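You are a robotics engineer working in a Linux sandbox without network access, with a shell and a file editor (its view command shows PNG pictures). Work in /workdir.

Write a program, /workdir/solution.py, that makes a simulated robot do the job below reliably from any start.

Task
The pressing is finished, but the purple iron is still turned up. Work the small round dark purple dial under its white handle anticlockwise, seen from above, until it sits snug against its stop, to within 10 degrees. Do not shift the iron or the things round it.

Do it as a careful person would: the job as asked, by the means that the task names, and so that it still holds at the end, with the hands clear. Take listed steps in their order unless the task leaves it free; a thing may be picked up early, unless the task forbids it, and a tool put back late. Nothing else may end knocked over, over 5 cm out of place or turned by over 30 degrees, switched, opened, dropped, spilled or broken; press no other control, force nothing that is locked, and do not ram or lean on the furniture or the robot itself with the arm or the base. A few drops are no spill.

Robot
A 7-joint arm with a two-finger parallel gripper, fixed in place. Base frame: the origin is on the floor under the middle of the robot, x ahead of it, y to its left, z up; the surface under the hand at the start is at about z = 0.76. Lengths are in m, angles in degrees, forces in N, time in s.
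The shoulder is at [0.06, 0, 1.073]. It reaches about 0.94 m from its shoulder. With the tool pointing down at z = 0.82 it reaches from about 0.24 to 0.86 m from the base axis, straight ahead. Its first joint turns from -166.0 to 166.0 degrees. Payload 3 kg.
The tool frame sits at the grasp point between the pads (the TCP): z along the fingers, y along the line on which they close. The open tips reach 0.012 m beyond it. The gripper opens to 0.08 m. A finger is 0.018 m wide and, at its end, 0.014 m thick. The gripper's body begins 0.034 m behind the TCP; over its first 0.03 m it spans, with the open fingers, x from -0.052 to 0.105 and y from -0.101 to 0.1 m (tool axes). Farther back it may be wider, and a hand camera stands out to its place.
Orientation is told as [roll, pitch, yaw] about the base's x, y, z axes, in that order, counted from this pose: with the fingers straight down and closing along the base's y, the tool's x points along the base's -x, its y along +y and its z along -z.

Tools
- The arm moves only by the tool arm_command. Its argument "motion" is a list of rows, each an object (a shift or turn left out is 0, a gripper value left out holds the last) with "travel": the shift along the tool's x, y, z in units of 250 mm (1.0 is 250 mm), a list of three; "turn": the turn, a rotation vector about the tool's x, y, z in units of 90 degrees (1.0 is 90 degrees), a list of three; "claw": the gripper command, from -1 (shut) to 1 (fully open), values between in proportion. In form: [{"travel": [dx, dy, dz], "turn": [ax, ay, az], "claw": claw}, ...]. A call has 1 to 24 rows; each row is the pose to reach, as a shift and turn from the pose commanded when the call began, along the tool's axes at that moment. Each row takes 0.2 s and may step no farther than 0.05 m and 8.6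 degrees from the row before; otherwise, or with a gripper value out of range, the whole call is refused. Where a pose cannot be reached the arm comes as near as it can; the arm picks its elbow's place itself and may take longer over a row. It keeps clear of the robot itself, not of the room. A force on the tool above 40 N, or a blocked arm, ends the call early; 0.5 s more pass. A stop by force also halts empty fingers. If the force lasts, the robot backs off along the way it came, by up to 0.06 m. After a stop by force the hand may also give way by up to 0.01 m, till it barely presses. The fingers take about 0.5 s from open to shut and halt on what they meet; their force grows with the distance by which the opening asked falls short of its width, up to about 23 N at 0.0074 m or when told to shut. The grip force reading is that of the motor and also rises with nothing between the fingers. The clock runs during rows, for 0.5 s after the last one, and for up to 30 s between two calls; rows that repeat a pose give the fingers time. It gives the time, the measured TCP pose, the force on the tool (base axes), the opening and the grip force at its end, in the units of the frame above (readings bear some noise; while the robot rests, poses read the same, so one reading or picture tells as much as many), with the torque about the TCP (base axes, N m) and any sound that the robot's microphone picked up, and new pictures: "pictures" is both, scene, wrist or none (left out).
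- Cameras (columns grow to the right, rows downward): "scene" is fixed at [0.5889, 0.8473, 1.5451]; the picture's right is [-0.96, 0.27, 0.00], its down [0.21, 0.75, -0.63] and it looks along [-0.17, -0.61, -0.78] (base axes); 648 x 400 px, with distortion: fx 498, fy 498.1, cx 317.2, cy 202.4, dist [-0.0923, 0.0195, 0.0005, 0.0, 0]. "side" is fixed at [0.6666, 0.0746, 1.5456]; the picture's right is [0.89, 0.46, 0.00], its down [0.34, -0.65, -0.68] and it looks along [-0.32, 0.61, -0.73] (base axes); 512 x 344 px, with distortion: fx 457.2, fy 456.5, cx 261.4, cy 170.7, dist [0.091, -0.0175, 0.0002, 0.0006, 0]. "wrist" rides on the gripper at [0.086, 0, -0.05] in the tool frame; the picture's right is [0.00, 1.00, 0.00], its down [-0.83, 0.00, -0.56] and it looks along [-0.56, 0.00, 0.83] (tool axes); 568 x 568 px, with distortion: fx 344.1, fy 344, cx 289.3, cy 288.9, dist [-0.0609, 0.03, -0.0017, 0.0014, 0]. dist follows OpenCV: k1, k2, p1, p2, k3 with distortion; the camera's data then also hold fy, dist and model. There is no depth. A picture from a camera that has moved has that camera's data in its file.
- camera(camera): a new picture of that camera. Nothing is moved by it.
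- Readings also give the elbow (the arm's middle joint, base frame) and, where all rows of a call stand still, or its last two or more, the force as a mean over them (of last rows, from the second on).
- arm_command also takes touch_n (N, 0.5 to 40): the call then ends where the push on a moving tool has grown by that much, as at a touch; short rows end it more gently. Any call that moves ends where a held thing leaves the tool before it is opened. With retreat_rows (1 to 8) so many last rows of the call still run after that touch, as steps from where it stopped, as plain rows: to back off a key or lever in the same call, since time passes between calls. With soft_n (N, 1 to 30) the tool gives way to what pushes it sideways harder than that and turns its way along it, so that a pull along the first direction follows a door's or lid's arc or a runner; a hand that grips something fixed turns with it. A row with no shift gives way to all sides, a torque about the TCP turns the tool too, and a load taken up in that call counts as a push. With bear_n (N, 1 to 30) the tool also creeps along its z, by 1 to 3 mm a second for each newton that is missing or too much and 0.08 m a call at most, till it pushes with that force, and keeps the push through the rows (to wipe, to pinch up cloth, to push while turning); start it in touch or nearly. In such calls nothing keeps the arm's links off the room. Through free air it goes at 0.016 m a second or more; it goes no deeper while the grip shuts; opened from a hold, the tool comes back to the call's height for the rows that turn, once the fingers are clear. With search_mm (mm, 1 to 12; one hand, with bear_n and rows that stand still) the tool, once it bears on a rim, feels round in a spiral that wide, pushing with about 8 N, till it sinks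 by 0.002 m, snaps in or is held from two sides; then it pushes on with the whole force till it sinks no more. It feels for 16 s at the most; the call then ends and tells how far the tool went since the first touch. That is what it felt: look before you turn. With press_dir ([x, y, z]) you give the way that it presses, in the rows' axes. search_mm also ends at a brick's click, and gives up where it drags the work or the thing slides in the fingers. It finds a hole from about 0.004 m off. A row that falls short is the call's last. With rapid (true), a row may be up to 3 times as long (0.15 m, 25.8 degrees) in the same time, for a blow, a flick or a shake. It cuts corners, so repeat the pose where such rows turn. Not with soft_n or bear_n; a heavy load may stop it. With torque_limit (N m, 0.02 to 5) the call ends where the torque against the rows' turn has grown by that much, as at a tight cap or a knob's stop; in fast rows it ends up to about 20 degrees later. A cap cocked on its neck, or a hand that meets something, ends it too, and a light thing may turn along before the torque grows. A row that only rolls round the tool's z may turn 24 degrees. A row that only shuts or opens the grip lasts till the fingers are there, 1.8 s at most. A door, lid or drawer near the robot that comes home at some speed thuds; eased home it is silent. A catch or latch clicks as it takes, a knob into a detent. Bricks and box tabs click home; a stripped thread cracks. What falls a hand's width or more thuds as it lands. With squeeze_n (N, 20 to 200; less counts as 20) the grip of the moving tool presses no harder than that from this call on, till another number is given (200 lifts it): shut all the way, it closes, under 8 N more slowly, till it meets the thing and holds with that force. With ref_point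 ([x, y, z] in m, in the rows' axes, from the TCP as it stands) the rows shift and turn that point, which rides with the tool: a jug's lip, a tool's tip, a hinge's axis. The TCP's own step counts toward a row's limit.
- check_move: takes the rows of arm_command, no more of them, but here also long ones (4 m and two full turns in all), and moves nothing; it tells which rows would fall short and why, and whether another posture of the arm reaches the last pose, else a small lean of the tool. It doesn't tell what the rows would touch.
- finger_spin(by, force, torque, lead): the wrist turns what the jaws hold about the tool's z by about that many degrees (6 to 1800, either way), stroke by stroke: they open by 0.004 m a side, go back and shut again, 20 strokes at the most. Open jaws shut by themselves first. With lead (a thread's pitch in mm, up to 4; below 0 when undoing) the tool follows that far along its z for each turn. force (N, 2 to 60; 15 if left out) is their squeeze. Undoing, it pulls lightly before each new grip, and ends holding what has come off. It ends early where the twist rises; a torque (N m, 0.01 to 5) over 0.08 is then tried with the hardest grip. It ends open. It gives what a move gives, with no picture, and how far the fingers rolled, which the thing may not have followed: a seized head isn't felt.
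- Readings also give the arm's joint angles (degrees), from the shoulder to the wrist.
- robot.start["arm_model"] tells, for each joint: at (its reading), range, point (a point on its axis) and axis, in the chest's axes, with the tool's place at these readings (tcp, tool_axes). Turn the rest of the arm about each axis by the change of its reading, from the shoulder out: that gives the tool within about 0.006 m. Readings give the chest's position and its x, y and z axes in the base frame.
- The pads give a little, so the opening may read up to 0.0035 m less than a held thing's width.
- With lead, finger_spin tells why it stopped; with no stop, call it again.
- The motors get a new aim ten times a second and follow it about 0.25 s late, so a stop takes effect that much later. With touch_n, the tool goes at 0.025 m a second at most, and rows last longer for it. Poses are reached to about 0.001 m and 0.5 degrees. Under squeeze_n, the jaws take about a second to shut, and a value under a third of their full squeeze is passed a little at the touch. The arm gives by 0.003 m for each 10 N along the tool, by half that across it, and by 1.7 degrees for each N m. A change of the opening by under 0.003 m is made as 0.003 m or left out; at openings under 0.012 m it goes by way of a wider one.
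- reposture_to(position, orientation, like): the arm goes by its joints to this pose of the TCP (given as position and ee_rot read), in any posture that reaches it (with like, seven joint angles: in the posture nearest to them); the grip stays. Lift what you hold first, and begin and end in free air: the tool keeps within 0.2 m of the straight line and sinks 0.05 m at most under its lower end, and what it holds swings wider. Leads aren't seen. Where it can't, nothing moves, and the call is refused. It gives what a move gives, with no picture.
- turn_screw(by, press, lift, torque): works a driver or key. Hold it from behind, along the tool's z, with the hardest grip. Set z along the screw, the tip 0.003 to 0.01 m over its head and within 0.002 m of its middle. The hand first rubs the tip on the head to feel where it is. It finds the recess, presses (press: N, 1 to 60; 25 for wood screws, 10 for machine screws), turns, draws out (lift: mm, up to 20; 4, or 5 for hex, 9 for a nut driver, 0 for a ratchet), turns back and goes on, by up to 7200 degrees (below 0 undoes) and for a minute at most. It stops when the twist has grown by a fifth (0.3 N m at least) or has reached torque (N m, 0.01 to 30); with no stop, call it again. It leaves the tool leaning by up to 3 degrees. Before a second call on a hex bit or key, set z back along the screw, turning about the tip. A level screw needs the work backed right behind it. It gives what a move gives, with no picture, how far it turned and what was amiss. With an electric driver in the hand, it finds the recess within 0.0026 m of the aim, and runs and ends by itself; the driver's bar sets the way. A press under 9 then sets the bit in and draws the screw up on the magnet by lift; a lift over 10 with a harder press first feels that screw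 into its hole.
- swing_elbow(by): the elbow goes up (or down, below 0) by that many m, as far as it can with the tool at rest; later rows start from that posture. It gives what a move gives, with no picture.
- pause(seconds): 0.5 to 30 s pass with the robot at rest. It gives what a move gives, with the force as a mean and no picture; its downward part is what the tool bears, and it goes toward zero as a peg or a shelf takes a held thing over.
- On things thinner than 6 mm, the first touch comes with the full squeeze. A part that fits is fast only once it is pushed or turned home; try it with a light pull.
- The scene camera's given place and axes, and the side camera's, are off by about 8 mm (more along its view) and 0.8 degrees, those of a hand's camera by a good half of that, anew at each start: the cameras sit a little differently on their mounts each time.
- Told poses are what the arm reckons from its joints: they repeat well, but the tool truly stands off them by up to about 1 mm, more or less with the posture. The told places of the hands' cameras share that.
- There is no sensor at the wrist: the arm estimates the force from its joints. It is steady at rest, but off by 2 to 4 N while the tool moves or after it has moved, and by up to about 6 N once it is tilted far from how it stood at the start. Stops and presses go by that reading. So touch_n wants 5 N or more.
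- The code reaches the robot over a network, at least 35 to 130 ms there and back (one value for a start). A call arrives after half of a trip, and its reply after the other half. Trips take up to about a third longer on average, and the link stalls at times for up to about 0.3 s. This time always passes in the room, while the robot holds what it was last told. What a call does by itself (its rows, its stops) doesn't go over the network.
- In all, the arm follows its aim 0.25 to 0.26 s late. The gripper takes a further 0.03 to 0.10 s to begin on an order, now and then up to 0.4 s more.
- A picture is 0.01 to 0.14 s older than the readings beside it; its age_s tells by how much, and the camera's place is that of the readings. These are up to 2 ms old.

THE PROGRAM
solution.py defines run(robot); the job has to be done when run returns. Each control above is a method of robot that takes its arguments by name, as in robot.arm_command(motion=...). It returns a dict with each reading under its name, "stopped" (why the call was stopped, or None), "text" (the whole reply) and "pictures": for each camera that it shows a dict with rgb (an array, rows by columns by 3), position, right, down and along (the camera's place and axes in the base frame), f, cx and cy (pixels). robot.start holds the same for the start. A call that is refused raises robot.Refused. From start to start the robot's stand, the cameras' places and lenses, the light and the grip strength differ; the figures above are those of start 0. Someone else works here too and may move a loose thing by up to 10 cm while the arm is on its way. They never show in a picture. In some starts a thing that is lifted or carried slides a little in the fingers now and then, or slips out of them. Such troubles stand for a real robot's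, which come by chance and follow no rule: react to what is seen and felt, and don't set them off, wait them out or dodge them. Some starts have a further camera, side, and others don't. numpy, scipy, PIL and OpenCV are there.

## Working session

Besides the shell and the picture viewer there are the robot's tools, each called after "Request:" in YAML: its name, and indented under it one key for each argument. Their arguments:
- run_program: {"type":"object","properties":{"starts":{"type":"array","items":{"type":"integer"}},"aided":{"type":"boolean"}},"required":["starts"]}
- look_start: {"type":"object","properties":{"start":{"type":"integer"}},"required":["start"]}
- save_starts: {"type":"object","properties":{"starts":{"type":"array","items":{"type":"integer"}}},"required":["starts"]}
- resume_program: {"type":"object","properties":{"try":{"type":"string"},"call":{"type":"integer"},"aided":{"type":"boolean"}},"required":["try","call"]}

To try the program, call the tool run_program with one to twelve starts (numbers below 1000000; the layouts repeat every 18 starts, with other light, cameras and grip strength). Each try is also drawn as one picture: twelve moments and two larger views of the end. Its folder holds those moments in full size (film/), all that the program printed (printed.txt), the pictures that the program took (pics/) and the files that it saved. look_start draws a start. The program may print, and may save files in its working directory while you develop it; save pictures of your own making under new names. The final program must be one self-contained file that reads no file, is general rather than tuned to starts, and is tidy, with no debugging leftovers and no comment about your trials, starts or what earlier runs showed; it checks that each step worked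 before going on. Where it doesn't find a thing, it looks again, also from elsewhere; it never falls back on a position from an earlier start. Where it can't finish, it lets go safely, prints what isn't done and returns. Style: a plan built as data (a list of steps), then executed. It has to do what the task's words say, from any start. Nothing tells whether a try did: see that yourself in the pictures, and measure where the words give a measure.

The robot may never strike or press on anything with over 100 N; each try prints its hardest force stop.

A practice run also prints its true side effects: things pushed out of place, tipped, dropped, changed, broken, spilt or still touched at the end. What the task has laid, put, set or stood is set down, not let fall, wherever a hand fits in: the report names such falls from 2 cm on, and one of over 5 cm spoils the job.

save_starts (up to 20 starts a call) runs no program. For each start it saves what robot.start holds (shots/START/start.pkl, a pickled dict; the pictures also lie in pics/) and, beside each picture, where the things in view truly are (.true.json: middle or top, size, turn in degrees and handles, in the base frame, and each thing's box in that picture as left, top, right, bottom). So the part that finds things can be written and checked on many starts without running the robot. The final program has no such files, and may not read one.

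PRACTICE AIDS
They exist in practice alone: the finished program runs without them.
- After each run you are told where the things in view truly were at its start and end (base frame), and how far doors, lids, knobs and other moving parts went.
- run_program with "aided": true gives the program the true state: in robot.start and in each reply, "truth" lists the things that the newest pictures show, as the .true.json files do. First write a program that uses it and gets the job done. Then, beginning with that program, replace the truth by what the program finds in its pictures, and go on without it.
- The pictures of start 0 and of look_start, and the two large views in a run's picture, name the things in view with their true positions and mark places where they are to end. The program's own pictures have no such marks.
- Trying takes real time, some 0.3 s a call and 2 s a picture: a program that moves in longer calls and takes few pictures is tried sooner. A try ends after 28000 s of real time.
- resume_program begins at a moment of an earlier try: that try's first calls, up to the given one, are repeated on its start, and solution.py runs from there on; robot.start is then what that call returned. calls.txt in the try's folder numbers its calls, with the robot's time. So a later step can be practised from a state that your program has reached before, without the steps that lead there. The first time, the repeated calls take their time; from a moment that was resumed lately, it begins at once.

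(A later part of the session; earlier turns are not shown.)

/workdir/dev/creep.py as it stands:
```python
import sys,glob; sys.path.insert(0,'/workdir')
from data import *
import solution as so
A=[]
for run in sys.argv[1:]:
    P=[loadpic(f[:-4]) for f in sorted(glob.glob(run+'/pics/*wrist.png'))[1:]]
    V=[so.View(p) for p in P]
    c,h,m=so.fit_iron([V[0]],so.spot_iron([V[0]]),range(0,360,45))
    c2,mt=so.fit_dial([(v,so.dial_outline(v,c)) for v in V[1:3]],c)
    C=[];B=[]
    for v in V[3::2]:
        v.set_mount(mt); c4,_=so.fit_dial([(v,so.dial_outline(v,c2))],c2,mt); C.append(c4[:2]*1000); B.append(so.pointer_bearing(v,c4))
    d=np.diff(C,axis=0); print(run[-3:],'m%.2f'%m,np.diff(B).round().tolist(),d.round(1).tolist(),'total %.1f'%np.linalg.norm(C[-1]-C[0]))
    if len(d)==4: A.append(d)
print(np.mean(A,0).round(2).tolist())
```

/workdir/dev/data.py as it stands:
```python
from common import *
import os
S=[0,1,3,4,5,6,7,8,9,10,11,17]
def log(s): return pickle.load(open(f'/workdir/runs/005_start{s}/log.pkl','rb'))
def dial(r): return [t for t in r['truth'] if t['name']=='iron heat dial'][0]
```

Request:
run_program:
  starts: [3001,3002,3003,3004,3005,3006,47213,58120,123457,650011,777778,999983]

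```text
start 3001: the program ran to its end; ended at 98 s after 61 calls; force stops 0; side effects: none; picture: runs/014_start3001/film.png
truly, at the start (base frame, m): iron heat dial middle [0.665, 0.53, 0.844], turned to 120.0 degrees (shut 0.0, open 270.0); spray bottle trigger middle [0.348, 0.453, 0.935], turned to -0.0 degrees (shut 0.0, open 20.0); hand vacuum power button middle [0.694, 0.368, 0.912], slid to -0.0 (shut 0.0, open 0.002)
truly, at the end (base frame, m): iron heat dial middle [0.666, 0.532, 0.844], turned to 0.0 degrees (shut 0.0, open 270.0); hand vacuum power button middle [0.694, 0.368, 0.912], slid to -0.0 (shut 0.0, open 0.002); spray bottle trigger middle [0.348, 0.453, 0.935], turned to -0.0 degrees (shut 0.0, open 20.0); hand vacuum middle [0.614, 0.368, 0.836], turned 0.0 degrees; spray bottle middle [0.385, 0.453, 0.87], turned 0.0 degrees; iron middle [0.651, 0.531, 0.841], turned 0.0 degrees; silicone iron rest middle [0.651, 0.531, 0.762], turned -90.0 degrees; brown gift box lid middle [0.375, 0.57, 0.79], turned -90.0 degrees; brown gift box middle [0.375, 0.57, 0.777], turned -90.0 degrees; ink pad lid middle [0.323, 0.368, 0.762], turned to 180.0 degrees (shut 0.0, open 180.0)
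truly, parts that move: iron heat dial turns from 0 (shut) to 270 (open) degrees: 120 at the start, 0 to 120.3 on the way, 0 at the end; spray bottle trigger turns from 0 (shut) to 20 (open) degrees: -0 at the start, -0 to -0 on the way, -0 at the end; hand vacuum power button slides from 0 (shut) to 2 (open) mm: -0 at the start, -0 to -0 on the way, -0 at the end; ink pad lid turns from 0 (shut) to 180 (open) degrees: 180 at the start, 180 to 180 on the way, 180 at the end; desk lamp switch slides from 0 (shut) to 2 (open) mm: -0 at the start, -0 to -0 on the way, -0 at the end
The dial is against its stop, 110 degrees anticlockwise.

start 3002: the program ran to its end; ended at 96 s after 62 calls; force stops 0; side effects: none; picture: runs/014_start3002/film.png
truly, at the start (base frame, m): iron heat dial middle [0.615, 0.48, 0.844], turned to 120.0 degrees (shut 0.0, open 270.0); spray bottle trigger middle [0.298, 0.403, 0.935], turned to -0.0 degrees (shut 0.0, open 20.0); spray bottle middle [0.335, 0.403, 0.87], turned 0.0 degrees; brown gift box lid middle [0.325, 0.52, 0.79], turned -90.0 degrees; brown gift box middle [0.325, 0.52, 0.777], turned -90.0 degrees; rubber stamp middle [0.205, 0.41, 0.799], turned -10.0 degrees; order card middle [0.195, 0.525, 0.76], turned -93.0 degrees; ink pad lid middle [0.273, 0.318, 0.762], turned to 180.0 degrees (shut 0.0, open 180.0); ink pad middle [0.199, 0.318, 0.766], turned -90.0 degrees; hand vacuum power button middle [0.644, 0.318, 0.912], slid to -0.0 (shut 0.0, open 0.002); iron middle [0.6, 0.48, 0.841], turned 0.0 degrees; hand vacuum middle [0.564, 0.318, 0.836], turned 0.0 degrees; silicone iron rest middle [0.6, 0.48, 0.762], turned -90.0 degrees
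truly, at the end (base frame, m): iron heat dial middle [0.616, 0.481, 0.844], turned to 0.0 degrees (shut 0.0, open 270.0); hand vacuum power button middle [0.644, 0.318, 0.912], slid to -0.0 (shut 0.0, open 0.002); spray bottle trigger middle [0.298, 0.403, 0.935], turned to -0.0 degrees (shut 0.0, open 20.0); hand vacuum middle [0.564, 0.318, 0.836], turned 0.0 degrees; spray bottle middle [0.335, 0.403, 0.87], turned 0.0 degrees; iron middle [0.601, 0.481, 0.841], turned 0.0 degrees; silicone iron rest middle [0.601, 0.481, 0.762], turned -90.0 degrees; brown gift box lid middle [0.325, 0.52, 0.79], turned -90.0 degrees; brown gift box middle [0.325, 0.52, 0.777], turned -90.0 degrees; ink pad lid middle [0.273, 0.318, 0.762], turned to 180.0 degrees (shut 0.0, open 180.0)
truly, parts that move: iron heat dial turns from 0 (shut) to 270 (open) degrees: 120 at the start, 0 to 120.1 on the way, 0 at the end; spray bottle trigger turns from 0 (shut) to 20 (open) degrees: -0 at the start, -0 to -0 on the way, -0 at the end; ink pad lid turns from 0 (shut) to 180 (open) degrees: 180 at the start, 180 to 180 on the way, 180 at the end; hand vacuum power button slides from 0 (shut) to 2 (open) mm: -0 at the start, -0 to -0 on the way, -0 at the end; desk lamp switch slides from 0 (shut) to 2 (open) mm: -0 at the start, -0 to -0 on the way, -0 at the end
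The dial is against its stop, 114 degrees anticlockwise.

start 3003: the program ran to its end; ended at 99 s after 61 calls; force stops 0; side effects: none; picture: runs/014_start3003/film.png
truly, at the start (base frame, m): iron heat dial middle [0.615, 0.48, 0.844], turned to 120.0 degrees (shut 0.0, open 270.0); spray bottle trigger middle [0.298, 0.403, 0.935], turned to -0.0 degrees (shut 0.0, open 20.0); rubber stamp middle [0.205, 0.41, 0.799], turned -10.0 degrees; spray bottle middle [0.335, 0.403, 0.87], turned 0.0 degrees; ink pad middle [0.199, 0.318, 0.766], turned -90.0 degrees; order card middle [0.195, 0.525, 0.76], turned -93.0 degrees; brown gift box lid middle [0.325, 0.52, 0.79], turned -90.0 degrees; ink pad lid middle [0.273, 0.318, 0.762], turned to 180.0 degrees (shut 0.0, open 180.0); brown gift box middle [0.325, 0.52, 0.777], turned -90.0 degrees
truly, at the end (base frame, m): iron heat dial middle [0.616, 0.482, 0.844], turned to -0.0 degrees (shut 0.0, open 270.0); hand vacuum power button middle [0.644, 0.318, 0.912], slid to -0.0 (shut 0.0, open 0.002); spray bottle trigger middle [0.298, 0.403, 0.935], turned to -0.0 degrees (shut 0.0, open 20.0); hand vacuum middle [0.564, 0.318, 0.836], turned 0.0 degrees; spray bottle middle [0.335, 0.403, 0.87], turned 0.0 degrees; iron middle [0.601, 0.481, 0.841], turned 0.0 degrees; silicone iron rest middle [0.601, 0.481, 0.762], turned -90.0 degrees; brown gift box lid middle [0.325, 0.52, 0.79], turned -90.0 degrees; brown gift box middle [0.325, 0.52, 0.777], turned -90.0 degrees; ink pad lid middle [0.273, 0.318, 0.762], turned to 180.0 degrees (shut 0.0, open 180.0)
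truly, parts that move: iron heat dial turns from 0 (shut) to 270 (open) degrees: 120 at the start, 0 to 120 on the way, -0 at the end; spray bottle trigger turns from 0 (shut) to 20 (open) degrees: -0 at the start, -0 to -0 on the way, -0 at the end; ink pad lid turns from 0 (shut) to 180 (open) degrees: 180 at the start, 180 to 180 on the way, 180 at the end; hand vacuum power button slides from 0 (shut) to 2 (open) mm: -0 at the start, -0 to -0 on the way, -0 at the end; desk lamp switch slides from 0 (shut) to 2 (open) mm: -0 at the start, -0 to -0 on the way, -0 at the end
The dial is against its stop, 110 degrees anticlockwise.

start 3004: the program ran to its end; ended at 95 s after 60 calls; force stops 0; side effects: none; picture: runs/014_start3004/film.png
truly, at the start (base frame, m): iron heat dial middle [0.615, 0.48, 0.844], turned to 120.0 degrees (shut 0.0, open 270.0); spray bottle trigger middle [0.298, 0.403, 0.935], turned to -0.0 degrees (shut 0.0, open 20.0); spray bottle middle [0.335, 0.403, 0.87], turned 0.0 degrees; hand vacuum power button middle [0.644, 0.318, 0.912], slid to -0.0 (shut 0.0, open 0.002); brown gift box lid middle [0.325, 0.52, 0.79], turned -90.0 degrees; brown gift box middle [0.325, 0.52, 0.777], turned -90.0 degrees; hand vacuum middle [0.564, 0.318, 0.836], turned 0.0 degrees; rubber stamp middle [0.205, 0.41, 0.799], turned -10.0 degrees; ink pad lid middle [0.273, 0.318, 0.762], turned to 180.0 degrees (shut 0.0, open 180.0); iron middle [0.6, 0.48, 0.841], turned 0.0 degrees; ink pad middle [0.199, 0.318, 0.766], turned -90.0 degrees; silicone iron rest middle [0.6, 0.48, 0.762], turned -90.0 degrees; order card middle [0.195, 0.525, 0.76], turned -93.0 degrees
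truly, at the end (base frame, m): iron heat dial middle [0.616, 0.482, 0.844], turned to 0.0 degrees (shut 0.0, open 270.0); hand vacuum power button middle [0.644, 0.318, 0.912], slid to -0.0 (shut 0.0, open 0.002); spray bottle trigger middle [0.298, 0.403, 0.935], turned to -0.0 degrees (shut 0.0, open 20.0); hand vacuum middle [0.564, 0.318, 0.836], turned 0.0 degrees; spray bottle middle [0.335, 0.403, 0.87], turned 0.0 degrees; iron middle [0.601, 0.481, 0.841], turned 0.0 degrees; silicone iron rest middle [0.601, 0.481, 0.762], turned -90.0 degrees; brown gift box lid middle [0.325, 0.52, 0.79], turned -90.0 degrees; brown gift box middle [0.325, 0.52, 0.777], turned -90.0 degrees; ink pad lid middle [0.273, 0.318, 0.762], turned to 180.0 degrees (shut 0.0, open 180.0)
truly, parts that move: iron heat dial turns from 0 (shut) to 270 (open) degrees: 120 at the start, 0 to 120.8 on the way, 0 at the end; spray bottle trigger turns from 0 (shut) to 20 (open) degrees: -0 at the start, -0 to -0 on the way, -0 at the end; hand vacuum power button slides from 0 (shut) to 2 (open) mm: -0 at the start, -0 to -0 on the way, -0 at the end; ink pad lid turns from 0 (shut) to 180 (open) degrees: 180 at the start, 180 to 180 on the way, 180 at the end; bead spinner power button slides from 0 (shut) to 2 (open) mm: -0 at the start, -0 to -0 on the way, -0 at the end
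The dial is against its stop, 114 degrees anticlockwise.

start 3005: the program ran to its end; ended at 98 s after 61 calls; force stops 0; side effects: none; picture: runs/014_start3005/film.png
truly, at the start (base frame, m): iron heat dial middle [0.615, 0.48, 0.844], turned to 120.0 degrees (shut 0.0, open 270.0); spray bottle trigger middle [0.298, 0.403, 0.935], turned to -0.0 degrees (shut 0.0, open 20.0); spray bottle middle [0.335, 0.403, 0.87], turned 0.0 degrees; hand vacuum power button middle [0.644, 0.318, 0.912], slid to -0.0 (shut 0.0, open 0.002); ink pad lid middle [0.273, 0.318, 0.762], turned to 180.0 degrees (shut 0.0, open 180.0); rubber stamp middle [0.205, 0.41, 0.799], turned -10.0 degrees; brown gift box lid middle [0.325, 0.52, 0.79], turned -90.0 degrees; ink pad middle [0.199, 0.318, 0.766], turned -90.0 degrees; hand vacuum middle [0.564, 0.318, 0.836], turned 0.0 degrees; brown gift box middle [0.325, 0.52, 0.777], turned -90.0 degrees
truly, at the end (base frame, m): iron heat dial middle [0.616, 0.481, 0.844], turned to 0.0 degrees (shut 0.0, open 270.0); hand vacuum power button middle [0.644, 0.318, 0.912], slid to -0.0 (shut 0.0, open 0.002); spray bottle trigger middle [0.298, 0.403, 0.935], turned to -0.0 degrees (shut 0.0, open 20.0); hand vacuum middle [0.564, 0.318, 0.836], turned 0.0 degrees; spray bottle middle [0.335, 0.403, 0.87], turned 0.0 degrees; iron middle [0.601, 0.481, 0.841], turned 0.0 degrees; silicone iron rest middle [0.601, 0.481, 0.762], turned -90.0 degrees; brown gift box lid middle [0.325, 0.52, 0.79], turned -90.0 degrees; brown gift box middle [0.325, 0.52, 0.777], turned -90.0 degrees; ink pad lid middle [0.273, 0.318, 0.762], turned to 180.0 degrees (shut 0.0, open 180.0)
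truly, parts that move: iron heat dial turns from 0 (shut) to 270 (open) degrees: 120 at the start, 0 to 120 on the way, 0 at the end; spray bottle trigger turns from 0 (shut) to 20 (open) degrees: -0 at the start, -0 to -0 on the way, -0 at the end; hand vacuum power button slides from 0 (shut) to 2 (open) mm: -0 at the start, -0 to -0 on the way, -0 at the end; ink pad lid turns from 0 (shut) to 180 (open) degrees: 180 at the start, 180 to 180 on the way, 180 at the end; desk lamp switch slides from 0 (shut) to 2 (open) mm: -0 at the start, -0 to -0 on the way, -0 at the end
The dial is against its stop, 115 degrees anticlockwise.

start 3006: the program ran to its end; ended at 101 s after 60 calls; force stops 0; side effects: none; picture: runs/014_start3006/film.png
truly, at the start (base frame, m): iron heat dial middle [0.565, 0.53, 0.844], turned to 120.0 degrees (shut 0.0, open 270.0); spray bottle trigger middle [0.248, 0.453, 0.935], turned to -0.0 degrees (shut 0.0, open 20.0); hand vacuum power button middle [0.594, 0.368, 0.912], slid to -0.0 (shut 0.0, open 0.002); spray bottle middle [0.285, 0.453, 0.87], turned 0.0 degrees; hand vacuum middle [0.514, 0.368, 0.836], turned 0.0 degrees; ink pad lid middle [0.223, 0.368, 0.762], turned to 180.0 degrees (shut 0.0, open 180.0)
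truly, at the end (base frame, m): iron heat dial middle [0.566, 0.531, 0.844], turned to 0.0 degrees (shut 0.0, open 270.0); hand vacuum power button middle [0.594, 0.368, 0.912], slid to -0.0 (shut 0.0, open 0.002); spray bottle trigger middle [0.248, 0.453, 0.935], turned to -0.0 degrees (shut 0.0, open 20.0); hand vacuum middle [0.514, 0.368, 0.836], turned 0.0 degrees; spray bottle middle [0.285, 0.453, 0.87], turned 0.0 degrees; iron middle [0.551, 0.531, 0.841], turned 0.0 degrees; silicone iron rest middle [0.55, 0.531, 0.762], turned -90.0 degrees; brown gift box lid middle [0.275, 0.57, 0.79], turned -90.0 degrees; brown gift box middle [0.275, 0.57, 0.777], turned -90.0 degrees; ink pad lid middle [0.223, 0.368, 0.762], turned to 180.0 degrees (shut 0.0, open 180.0)
truly, parts that move: iron heat dial turns from 0 (shut) to 270 (open) degrees: 120 at the start, 0 to 120.2 on the way, 0 at the end; spray bottle trigger turns from 0 (shut) to 20 (open) degrees: -0 at the start, -0 to -0 on the way, -0 at the end; hand vacuum power button slides from 0 (shut) to 2 (open) mm: -0 at the start, -0 to -0 on the way, -0 at the end; ink pad lid turns from 0 (shut) to 180 (open) degrees: 180 at the start, 180 to 180 on the way, 180 at the end; desk lamp switch slides from 0 (shut) to 2 (open) mm: -0 at the start, -0 to -0 on the way, -0 at the end
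The dial is against its stop, 114 degrees anticlockwise.

start 47213: the program ran to its end; ended at 99 s after 62 calls; force stops 0; side effects: none; picture: runs/014_start47213/film.png
truly, at the start (base frame, m): iron heat dial middle [0.615, 0.48, 0.844], turned to 120.0 degrees (shut 0.0, open 270.0); spray bottle trigger middle [0.298, 0.403, 0.935], turned to -0.0 degrees (shut 0.0, open 20.0)
truly, at the end (base frame, m): iron heat dial middle [0.616, 0.481, 0.844], turned to 0.0 degrees (shut 0.0, open 270.0); hand vacuum power button middle [0.644, 0.318, 0.912], slid to -0.0 (shut 0.0, open 0.002); spray bottle trigger middle [0.298, 0.403, 0.935], turned to -0.0 degrees (shut 0.0, open 20.0); hand vacuum middle [0.564, 0.318, 0.836], turned 0.0 degrees; spray bottle middle [0.335, 0.403, 0.87], turned 0.0 degrees; iron middle [0.601, 0.481, 0.841], turned 0.0 degrees; silicone iron rest middle [0.601, 0.481, 0.762], turned -90.0 degrees; brown gift box lid middle [0.325, 0.52, 0.79], turned -90.0 degrees; brown gift box middle [0.325, 0.52, 0.777], turned -90.0 degrees; ink pad lid middle [0.273, 0.318, 0.762], turned to 180.0 degrees (shut 0.0, open 180.0)
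truly, parts that move: iron heat dial turns from 0 (shut) to 270 (open) degrees: 120 at the start, -0 to 120 on the way, 0 at the end; spray bottle trigger turns from 0 (shut) to 20 (open) degrees: -0 at the start, -0 to -0 on the way, -0 at the end; hand vacuum power button slides from 0 (shut) to 2 (open) mm: -0 at the start, -0 to -0 on the way, -0 at the end; ink pad lid turns from 0 (shut) to 180 (open) degrees: 180 at the start, 180 to 180 on the way, 180 at the end; desk lamp switch slides from 0 (shut) to 2 (open) mm: -0 at the start, -0 to -0 on the way, -0 at the end
The dial is against its stop, 114 degrees anticlockwise.

start 58120: the program ran to its end; ended at 94 s after 60 calls; force stops 0; side effects: none; picture: runs/014_start58120/film.png
truly, at the start (base frame, m): iron heat dial middle [0.615, 0.48, 0.844], turned to 120.0 degrees (shut 0.0, open 270.0); spray bottle trigger middle [0.298, 0.403, 0.935], turned to -0.0 degrees (shut 0.0, open 20.0); spray bottle middle [0.335, 0.403, 0.87], turned 0.0 degrees; hand vacuum power button middle [0.644, 0.318, 0.912], slid to -0.0 (shut 0.0, open 0.002); ink pad lid middle [0.273, 0.318, 0.762], turned to 180.0 degrees (shut 0.0, open 180.0); hand vacuum middle [0.564, 0.318, 0.836], turned 0.0 degrees; ink pad middle [0.199, 0.318, 0.766], turned -90.0 degrees; rubber stamp middle [0.205, 0.41, 0.799], turned -10.0 degrees
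truly, at the end (base frame, m): iron heat dial middle [0.616, 0.481, 0.844], turned to 0.0 degrees (shut 0.0, open 270.0); hand vacuum power button middle [0.644, 0.318, 0.912], slid to -0.0 (shut 0.0, open 0.002); spray bottle trigger middle [0.298, 0.403, 0.935], turned to -0.0 degrees (shut 0.0, open 20.0); hand vacuum middle [0.564, 0.318, 0.836], turned 0.0 degrees; spray bottle middle [0.335, 0.403, 0.87], turned 0.0 degrees; iron middle [0.601, 0.481, 0.841], turned 0.0 degrees; silicone iron rest middle [0.601, 0.481, 0.762], turned -90.0 degrees; brown gift box lid middle [0.325, 0.52, 0.79], turned -90.0 degrees; brown gift box middle [0.325, 0.52, 0.777], turned -90.0 degrees; ink pad lid middle [0.273, 0.318, 0.762], turned to 180.0 degrees (shut 0.0, open 180.0)
truly, parts that move: iron heat dial turns from 0 (shut) to 270 (open) degrees: 120 at the start, 0 to 120.4 on the way, 0 at the end; spray bottle trigger turns from 0 (shut) to 20 (open) degrees: -0 at the start, -0 to -0 on the way, -0 at the end; hand vacuum power button slides from 0 (shut) to 2 (open) mm: -0 at the start, -0 to -0 on the way, -0 at the end; ink pad lid turns from 0 (shut) to 180 (open) degrees: 180 at the start, 180 to 180 on the way, 180 at the end; desk lamp switch slides from 0 (shut) to 2 (open) mm: -0 at the start, -0 to -0 on the way, -0 at the end
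The dial is against its stop, 111 degrees anticlockwise.

start 123457: the program ran to its end; ended at 94 s after 60 calls; force stops 0; side effects: none; picture: runs/014_start123457/film.png
truly, at the start (base frame, m): iron heat dial middle [0.665, 0.53, 0.844], turned to 120.0 degrees (shut 0.0, open 270.0); spray bottle trigger middle [0.348, 0.453, 0.935], turned to -0.0 degrees (shut 0.0, open 20.0); spray bottle middle [0.385, 0.453, 0.87], turned 0.0 degrees; rubber stamp middle [0.255, 0.46, 0.799], turned -10.0 degrees; ink pad middle [0.249, 0.368, 0.766], turned -90.0 degrees; brown gift box lid middle [0.375, 0.57, 0.79], turned -90.0 degrees; ink pad lid middle [0.323, 0.368, 0.762], turned to 180.0 degrees (shut 0.0, open 180.0); order card middle [0.245, 0.575, 0.76], turned -93.0 degrees; brown gift box middle [0.375, 0.57, 0.777], turned -90.0 degrees
truly, at the end (base frame, m): iron heat dial middle [0.666, 0.531, 0.844], turned to 0.0 degrees (shut 0.0, open 270.0); hand vacuum power button middle [0.694, 0.368, 0.912], slid to -0.0 (shut 0.0, open 0.002); spray bottle trigger middle [0.348, 0.453, 0.935], turned to -0.0 degrees (shut 0.0, open 20.0); hand vacuum middle [0.614, 0.368, 0.836], turned 0.0 degrees; spray bottle middle [0.385, 0.453, 0.87], turned 0.0 degrees; iron middle [0.651, 0.531, 0.841], turned 0.0 degrees; silicone iron rest middle [0.651, 0.531, 0.762], turned -90.0 degrees; brown gift box lid middle [0.375, 0.57, 0.79], turned -90.0 degrees; brown gift box middle [0.375, 0.57, 0.777], turned -90.0 degrees; ink pad lid middle [0.323, 0.368, 0.762], turned to 180.0 degrees (shut 0.0, open 180.0)
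truly, parts that move: iron heat dial turns from 0 (shut) to 270 (open) degrees: 120 at the start, 0 to 120 on the way, 0 at the end; spray bottle trigger turns from 0 (shut) to 20 (open) degrees: -0 at the start, -0 to -0 on the way, -0 at the end; ink pad lid turns from 0 (shut) to 180 (open) degrees: 180 at the start, 180 to 180 on the way, 180 at the end; hand vacuum power button slides from 0 (shut) to 2 (open) mm: -0 at the start, -0 to -0 on the way, -0 at the end; desk lamp switch slides from 0 (shut) to 2 (open) mm: -0 at the start, -0 to -0 on the way, -0 at the end
The dial is against its stop, 114 degrees anticlockwise.

start 650011: the program ran to its end; ended at 97 s after 60 calls; force stops 0; side effects: none; picture: runs/014_start650011/film.png
truly, at the start (base frame, m): iron heat dial middle [0.665, 0.53, 0.844], turned to 120.0 degrees (shut 0.0, open 270.0); spray bottle trigger middle [0.348, 0.453, 0.935], turned to -0.0 degrees (shut 0.0, open 20.0); spray bottle middle [0.385, 0.453, 0.87], turned 0.0 degrees; rubber stamp middle [0.255, 0.46, 0.799], turned -10.0 degrees; ink pad middle [0.249, 0.368, 0.766], turned -90.0 degrees; ink pad lid middle [0.323, 0.368, 0.762], turned to 180.0 degrees (shut 0.0, open 180.0); brown gift box lid middle [0.375, 0.57, 0.79], turned -90.0 degrees; brown gift box middle [0.375, 0.57, 0.777], turned -90.0 degrees; order card middle [0.245, 0.575, 0.76], turned -93.0 degrees
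truly, at the end (base frame, m): iron heat dial middle [0.666, 0.532, 0.844], turned to 0.0 degrees (shut 0.0, open 270.0); hand vacuum power button middle [0.694, 0.368, 0.912], slid to -0.0 (shut 0.0, open 0.002); spray bottle trigger middle [0.348, 0.453, 0.935], turned to -0.0 degrees (shut 0.0, open 20.0); hand vacuum middle [0.614, 0.368, 0.836], turned 0.0 degrees; spray bottle middle [0.385, 0.453, 0.87], turned 0.0 degrees; iron middle [0.652, 0.532, 0.841], turned 0.0 degrees; silicone iron rest middle [0.651, 0.531, 0.762], turned -90.0 degrees; brown gift box lid middle [0.375, 0.57, 0.79], turned -90.0 degrees; brown gift box middle [0.375, 0.57, 0.777], turned -90.0 degrees; ink pad lid middle [0.323, 0.368, 0.762], turned to 180.0 degrees (shut 0.0, open 180.0)
truly, parts that move: iron heat dial turns from 0 (shut) to 270 (open) degrees: 120 at the start, 0 to 120.3 on the way, 0 at the end; spray bottle trigger turns from 0 (shut) to 20 (open) degrees: -0 at the start, -0 to -0 on the way, -0 at the end; ink pad lid turns from 0 (shut) to 180 (open) degrees: 180 at the start, 180 to 180 on the way, 180 at the end; hand vacuum power button slides from 0 (shut) to 2 (open) mm: -0 at the start, -0 to -0 on the way, -0 at the end; bead spinner power button slides from 0 (shut) to 2 (open) mm: -0 at the start, -0 to -0 on the way, -0 at the end
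The dial is against its stop, 113 degrees anticlockwise.

start 777778: the program ran to its end; ended at 95 s after 60 calls; force stops 0; side effects: none; picture: runs/014_start777778/film.png
truly, at the start (base frame, m): iron heat dial middle [0.615, 0.48, 0.844], turned to 120.0 degrees (shut 0.0, open 270.0); ball of yarn middle [0.8, -0.11, 0.899], turned -65.0 degrees; hand vacuum power button middle [0.644, 0.318, 0.912], slid to -0.0 (shut 0.0, open 0.002)
truly, at the end (base frame, m): iron heat dial middle [0.616, 0.481, 0.844], turned to 0.0 degrees (shut 0.0, open 270.0); hand vacuum power button middle [0.644, 0.318, 0.912], slid to -0.0 (shut 0.0, open 0.002); spray bottle trigger middle [0.298, 0.403, 0.935], turned to -0.0 degrees (shut 0.0, open 20.0); hand vacuum middle [0.564, 0.318, 0.836], turned 0.0 degrees; spray bottle middle [0.335, 0.403, 0.87], turned 0.0 degrees; iron middle [0.601, 0.481, 0.841], turned 0.0 degrees; silicone iron rest middle [0.601, 0.481, 0.762], turned -90.0 degrees; brown gift box lid middle [0.325, 0.52, 0.79], turned -90.0 degrees; brown gift box middle [0.325, 0.52, 0.777], turned -90.0 degrees; ink pad lid middle [0.273, 0.318, 0.762], turned to 180.0 degrees (shut 0.0, open 180.0)
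truly, parts that move: iron heat dial turns from 0 (shut) to 270 (open) degrees: 120 at the start, 0 to 120.1 on the way, 0 at the end; hand vacuum power button slides from 0 (shut) to 2 (open) mm: -0 at the start, -0 to -0 on the way, -0 at the end; spray bottle trigger turns from 0 (shut) to 20 (open) degrees: -0 at the start, -0 to -0 on the way, -0 at the end; ink pad lid turns from 0 (shut) to 180 (open) degrees: 180 at the start, 180 to 180 on the way, 180 at the end; desk lamp switch slides from 0 (shut) to 2 (open) mm: -0 at the start, -0 to -0 on the way, -0 at the end
The dial is against its stop, 114 degrees anticlockwise.

start 999983: the program ran to its end; ended at 102 s after 62 calls; force stops 0; side effects: none; picture: runs/014_start999983/film.png
truly, at the start (base frame, m): iron heat dial middle [0.665, 0.53, 0.844], turned to 120.0 degrees (shut 0.0, open 270.0); spray bottle trigger middle [0.348, 0.453, 0.935], turned to -0.0 degrees (shut 0.0, open 20.0); spray bottle middle [0.385, 0.453, 0.87], turned 0.0 degrees; rubber stamp middle [0.255, 0.46, 0.799], turned -10.0 degrees; ink pad lid middle [0.323, 0.368, 0.762], turned to 180.0 degrees (shut 0.0, open 180.0); brown gift box lid middle [0.375, 0.57, 0.79], turned -90.0 degrees; ink pad middle [0.249, 0.368, 0.766], turned -90.0 degrees; hand vacuum power button middle [0.694, 0.368, 0.912], slid to -0.0 (shut 0.0, open 0.002); brown gift box middle [0.375, 0.57, 0.777], turned -90.0 degrees; hand vacuum middle [0.614, 0.368, 0.836], turned 0.0 degrees; order card middle [0.245, 0.575, 0.76], turned -93.0 degrees
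truly, at the end (base frame, m): iron heat dial middle [0.666, 0.531, 0.844], turned to 0.0 degrees (shut 0.0, open 270.0); hand vacuum power button middle [0.694, 0.368, 0.912], slid to -0.0 (shut 0.0, open 0.002); spray bottle trigger middle [0.348, 0.453, 0.935], turned to -0.0 degrees (shut 0.0, open 20.0); hand vacuum middle [0.614, 0.368, 0.836], turned 0.0 degrees; spray bottle middle [0.385, 0.453, 0.87], turned 0.0 degrees; iron middle [0.651, 0.531, 0.841], turned 0.0 degrees; silicone iron rest middle [0.651, 0.531, 0.762], turned -90.0 degrees; brown gift box lid middle [0.375, 0.57, 0.79], turned -90.0 degrees; brown gift box middle [0.375, 0.57, 0.777], turned -90.0 degrees; ink pad lid middle [0.323, 0.368, 0.762], turned to 180.0 degrees (shut 0.0, open 180.0)
truly, parts that move: iron heat dial turns from 0 (shut) to 270 (open) degrees: 120 at the start, 0 to 120.3 on the way, 0 at the end; spray bottle trigger turns from 0 (shut) to 20 (open) degrees: -0 at the start, -0 to -0 on the way, -0 at the end; ink pad lid turns from 0 (shut) to 180 (open) degrees: 180 at the start, 180 to 180 on the way, 180 at the end; hand vacuum power button slides from 0 (shut) to 2 (open) mm: -0 at the start, -0 to -0 on the way, -0 at the end; desk lamp switch slides from 0 (shut) to 2 (open) mm: -0 at the start, -0 to -0 on the way, -0 at the end
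The dial is against its stop, 110 degrees anticlockwise.
```

```bash
cd /workdir/dev && python creep.py ../runs/014*
```

```text
457 m0.83 [52.0, 52.0, 10.0, 0.0] [[-0.1, 0.1], [-0.1, 0.5], [0.6, 0.1], [0.3, 0.7]] total 1.6
001 m0.83 [48.0, 50.0, 12.0, 0.0] [[-0.4, 0.3], [0.2, -0.0], [0.9, 0.8], [-0.0, -0.4]] total 1.0
002 m0.84 [51.0, 54.0, 9.0, 0.0] [[0.3, 0.1], [-0.4, -0.2], [1.0, 1.8], [0.1, -0.2]] total 1.9
003 m0.84 [51.0, 49.0, 10.0, 0.0] [[0.4, 0.4], [0.3, 0.1], [0.1, 0.6], [1.0, 0.1]] total 2.2
004 m0.85 [51.0, 53.0, 10.0, -0.0] [[0.7, 0.8], [-0.1, -0.4], [1.6, 1.6], [-1.1, -0.6]] total 1.8
005 m0.84 [55.0, 60.0, -2.0, 1.0] [[0.2, 0.3], [0.0, 0.2], [0.3, 0.6], [0.4, 0.4]] total 1.8
006 m0.84 [51.0, 52.0, 10.0, 1.0] [[0.2, 0.3], [-0.1, 0.1], [0.3, 0.3], [0.1, 0.4]] total 1.3
213 m0.84 [54.0, 60.0, 0.0, 0.0] [[-0.6, -0.0], [1.3, 0.1], [1.6, 0.6], [-1.2, 0.6]] total 1.6
120 m0.84 [48.0, 48.0, 15.0, 0.0] [[0.1, 0.1], [-0.0, -0.4], [0.3, 1.4], [0.4, 0.2]] total 1.5
011 m0.84 [51.0, 52.0, 10.0, -0.0] [[0.2, 0.4], [-0.2, 0.6], [0.9, 0.9], [0.1, 0.0]] total 2.2
778 m0.83 [49.0, 54.0, 12.0, -1.0] [[-0.1, 0.0], [-0.5, -0.1], [0.9, 0.6], [1.1, 0.5]] total 1.8
983 m0.83 [47.0, 52.0, 12.0, -2.0] [[0.1, 0.3], [-0.1, 0.4], [0.3, 0.0], [0.4, 0.5]] total 1.4
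[[0.09, 0.26], [0.03, 0.07], [0.74, 0.79], [0.13, 0.19]]
```

View /workdir/runs/014_start3001/film.png

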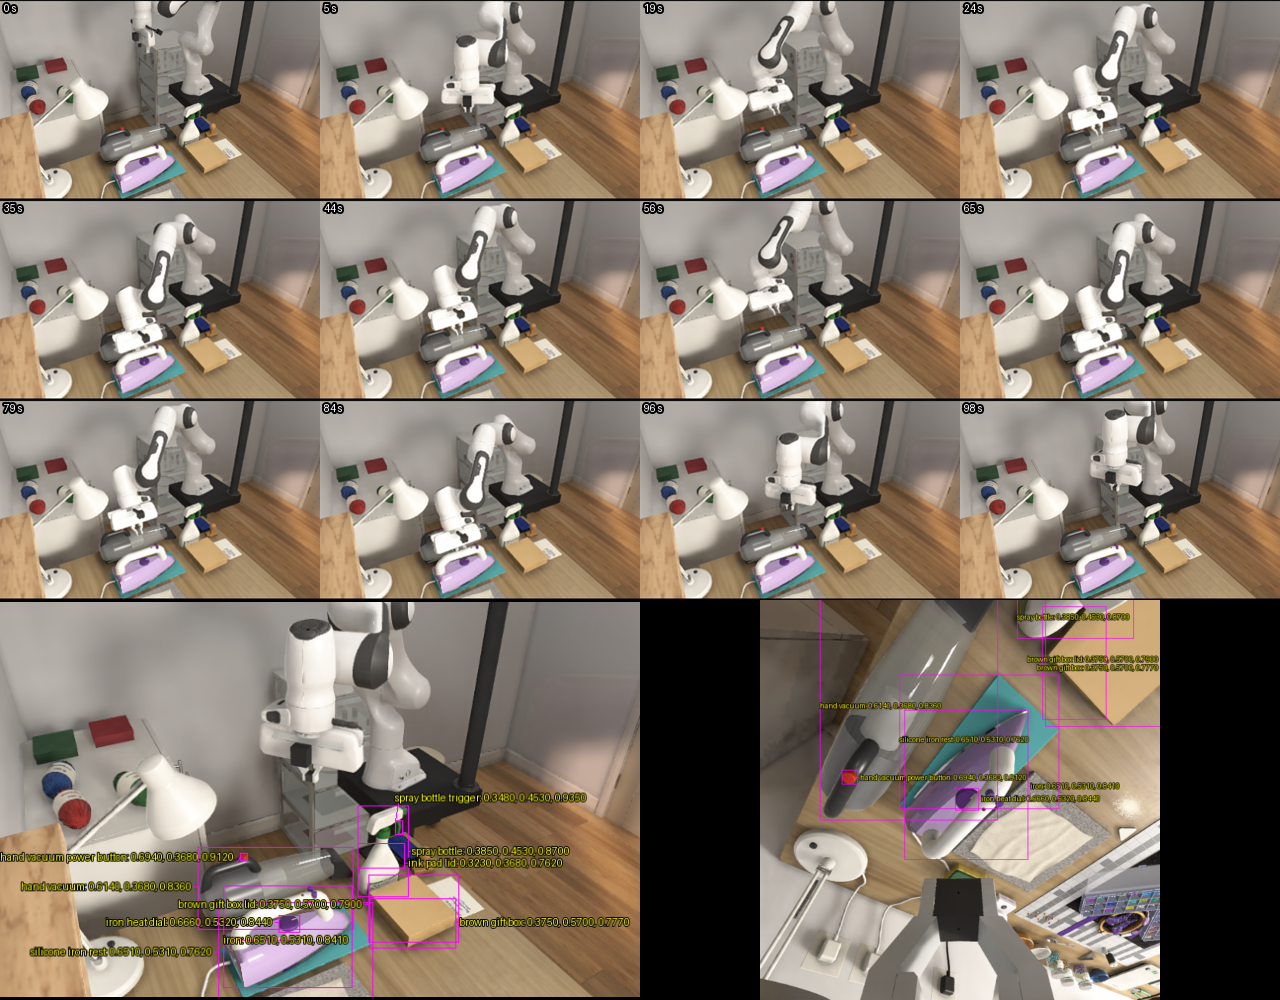

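```bash
cd /workdir && cmp solution.py runs/014_start3001/solution.py && echo "final file = tested file"; grep -nE "open\(|truth|pickle|imwrite|start [0-9]|print\(" solution.py
```

```text
final file = tested file
505:            print(f"Could not {name}: {trouble}.")
519:        print("Not done: " + "; ".join(undone + stuck) + ".")
521:        print(f"The dial is against its stop, {job.turned:.0f} degrees anticlockwise.")
```

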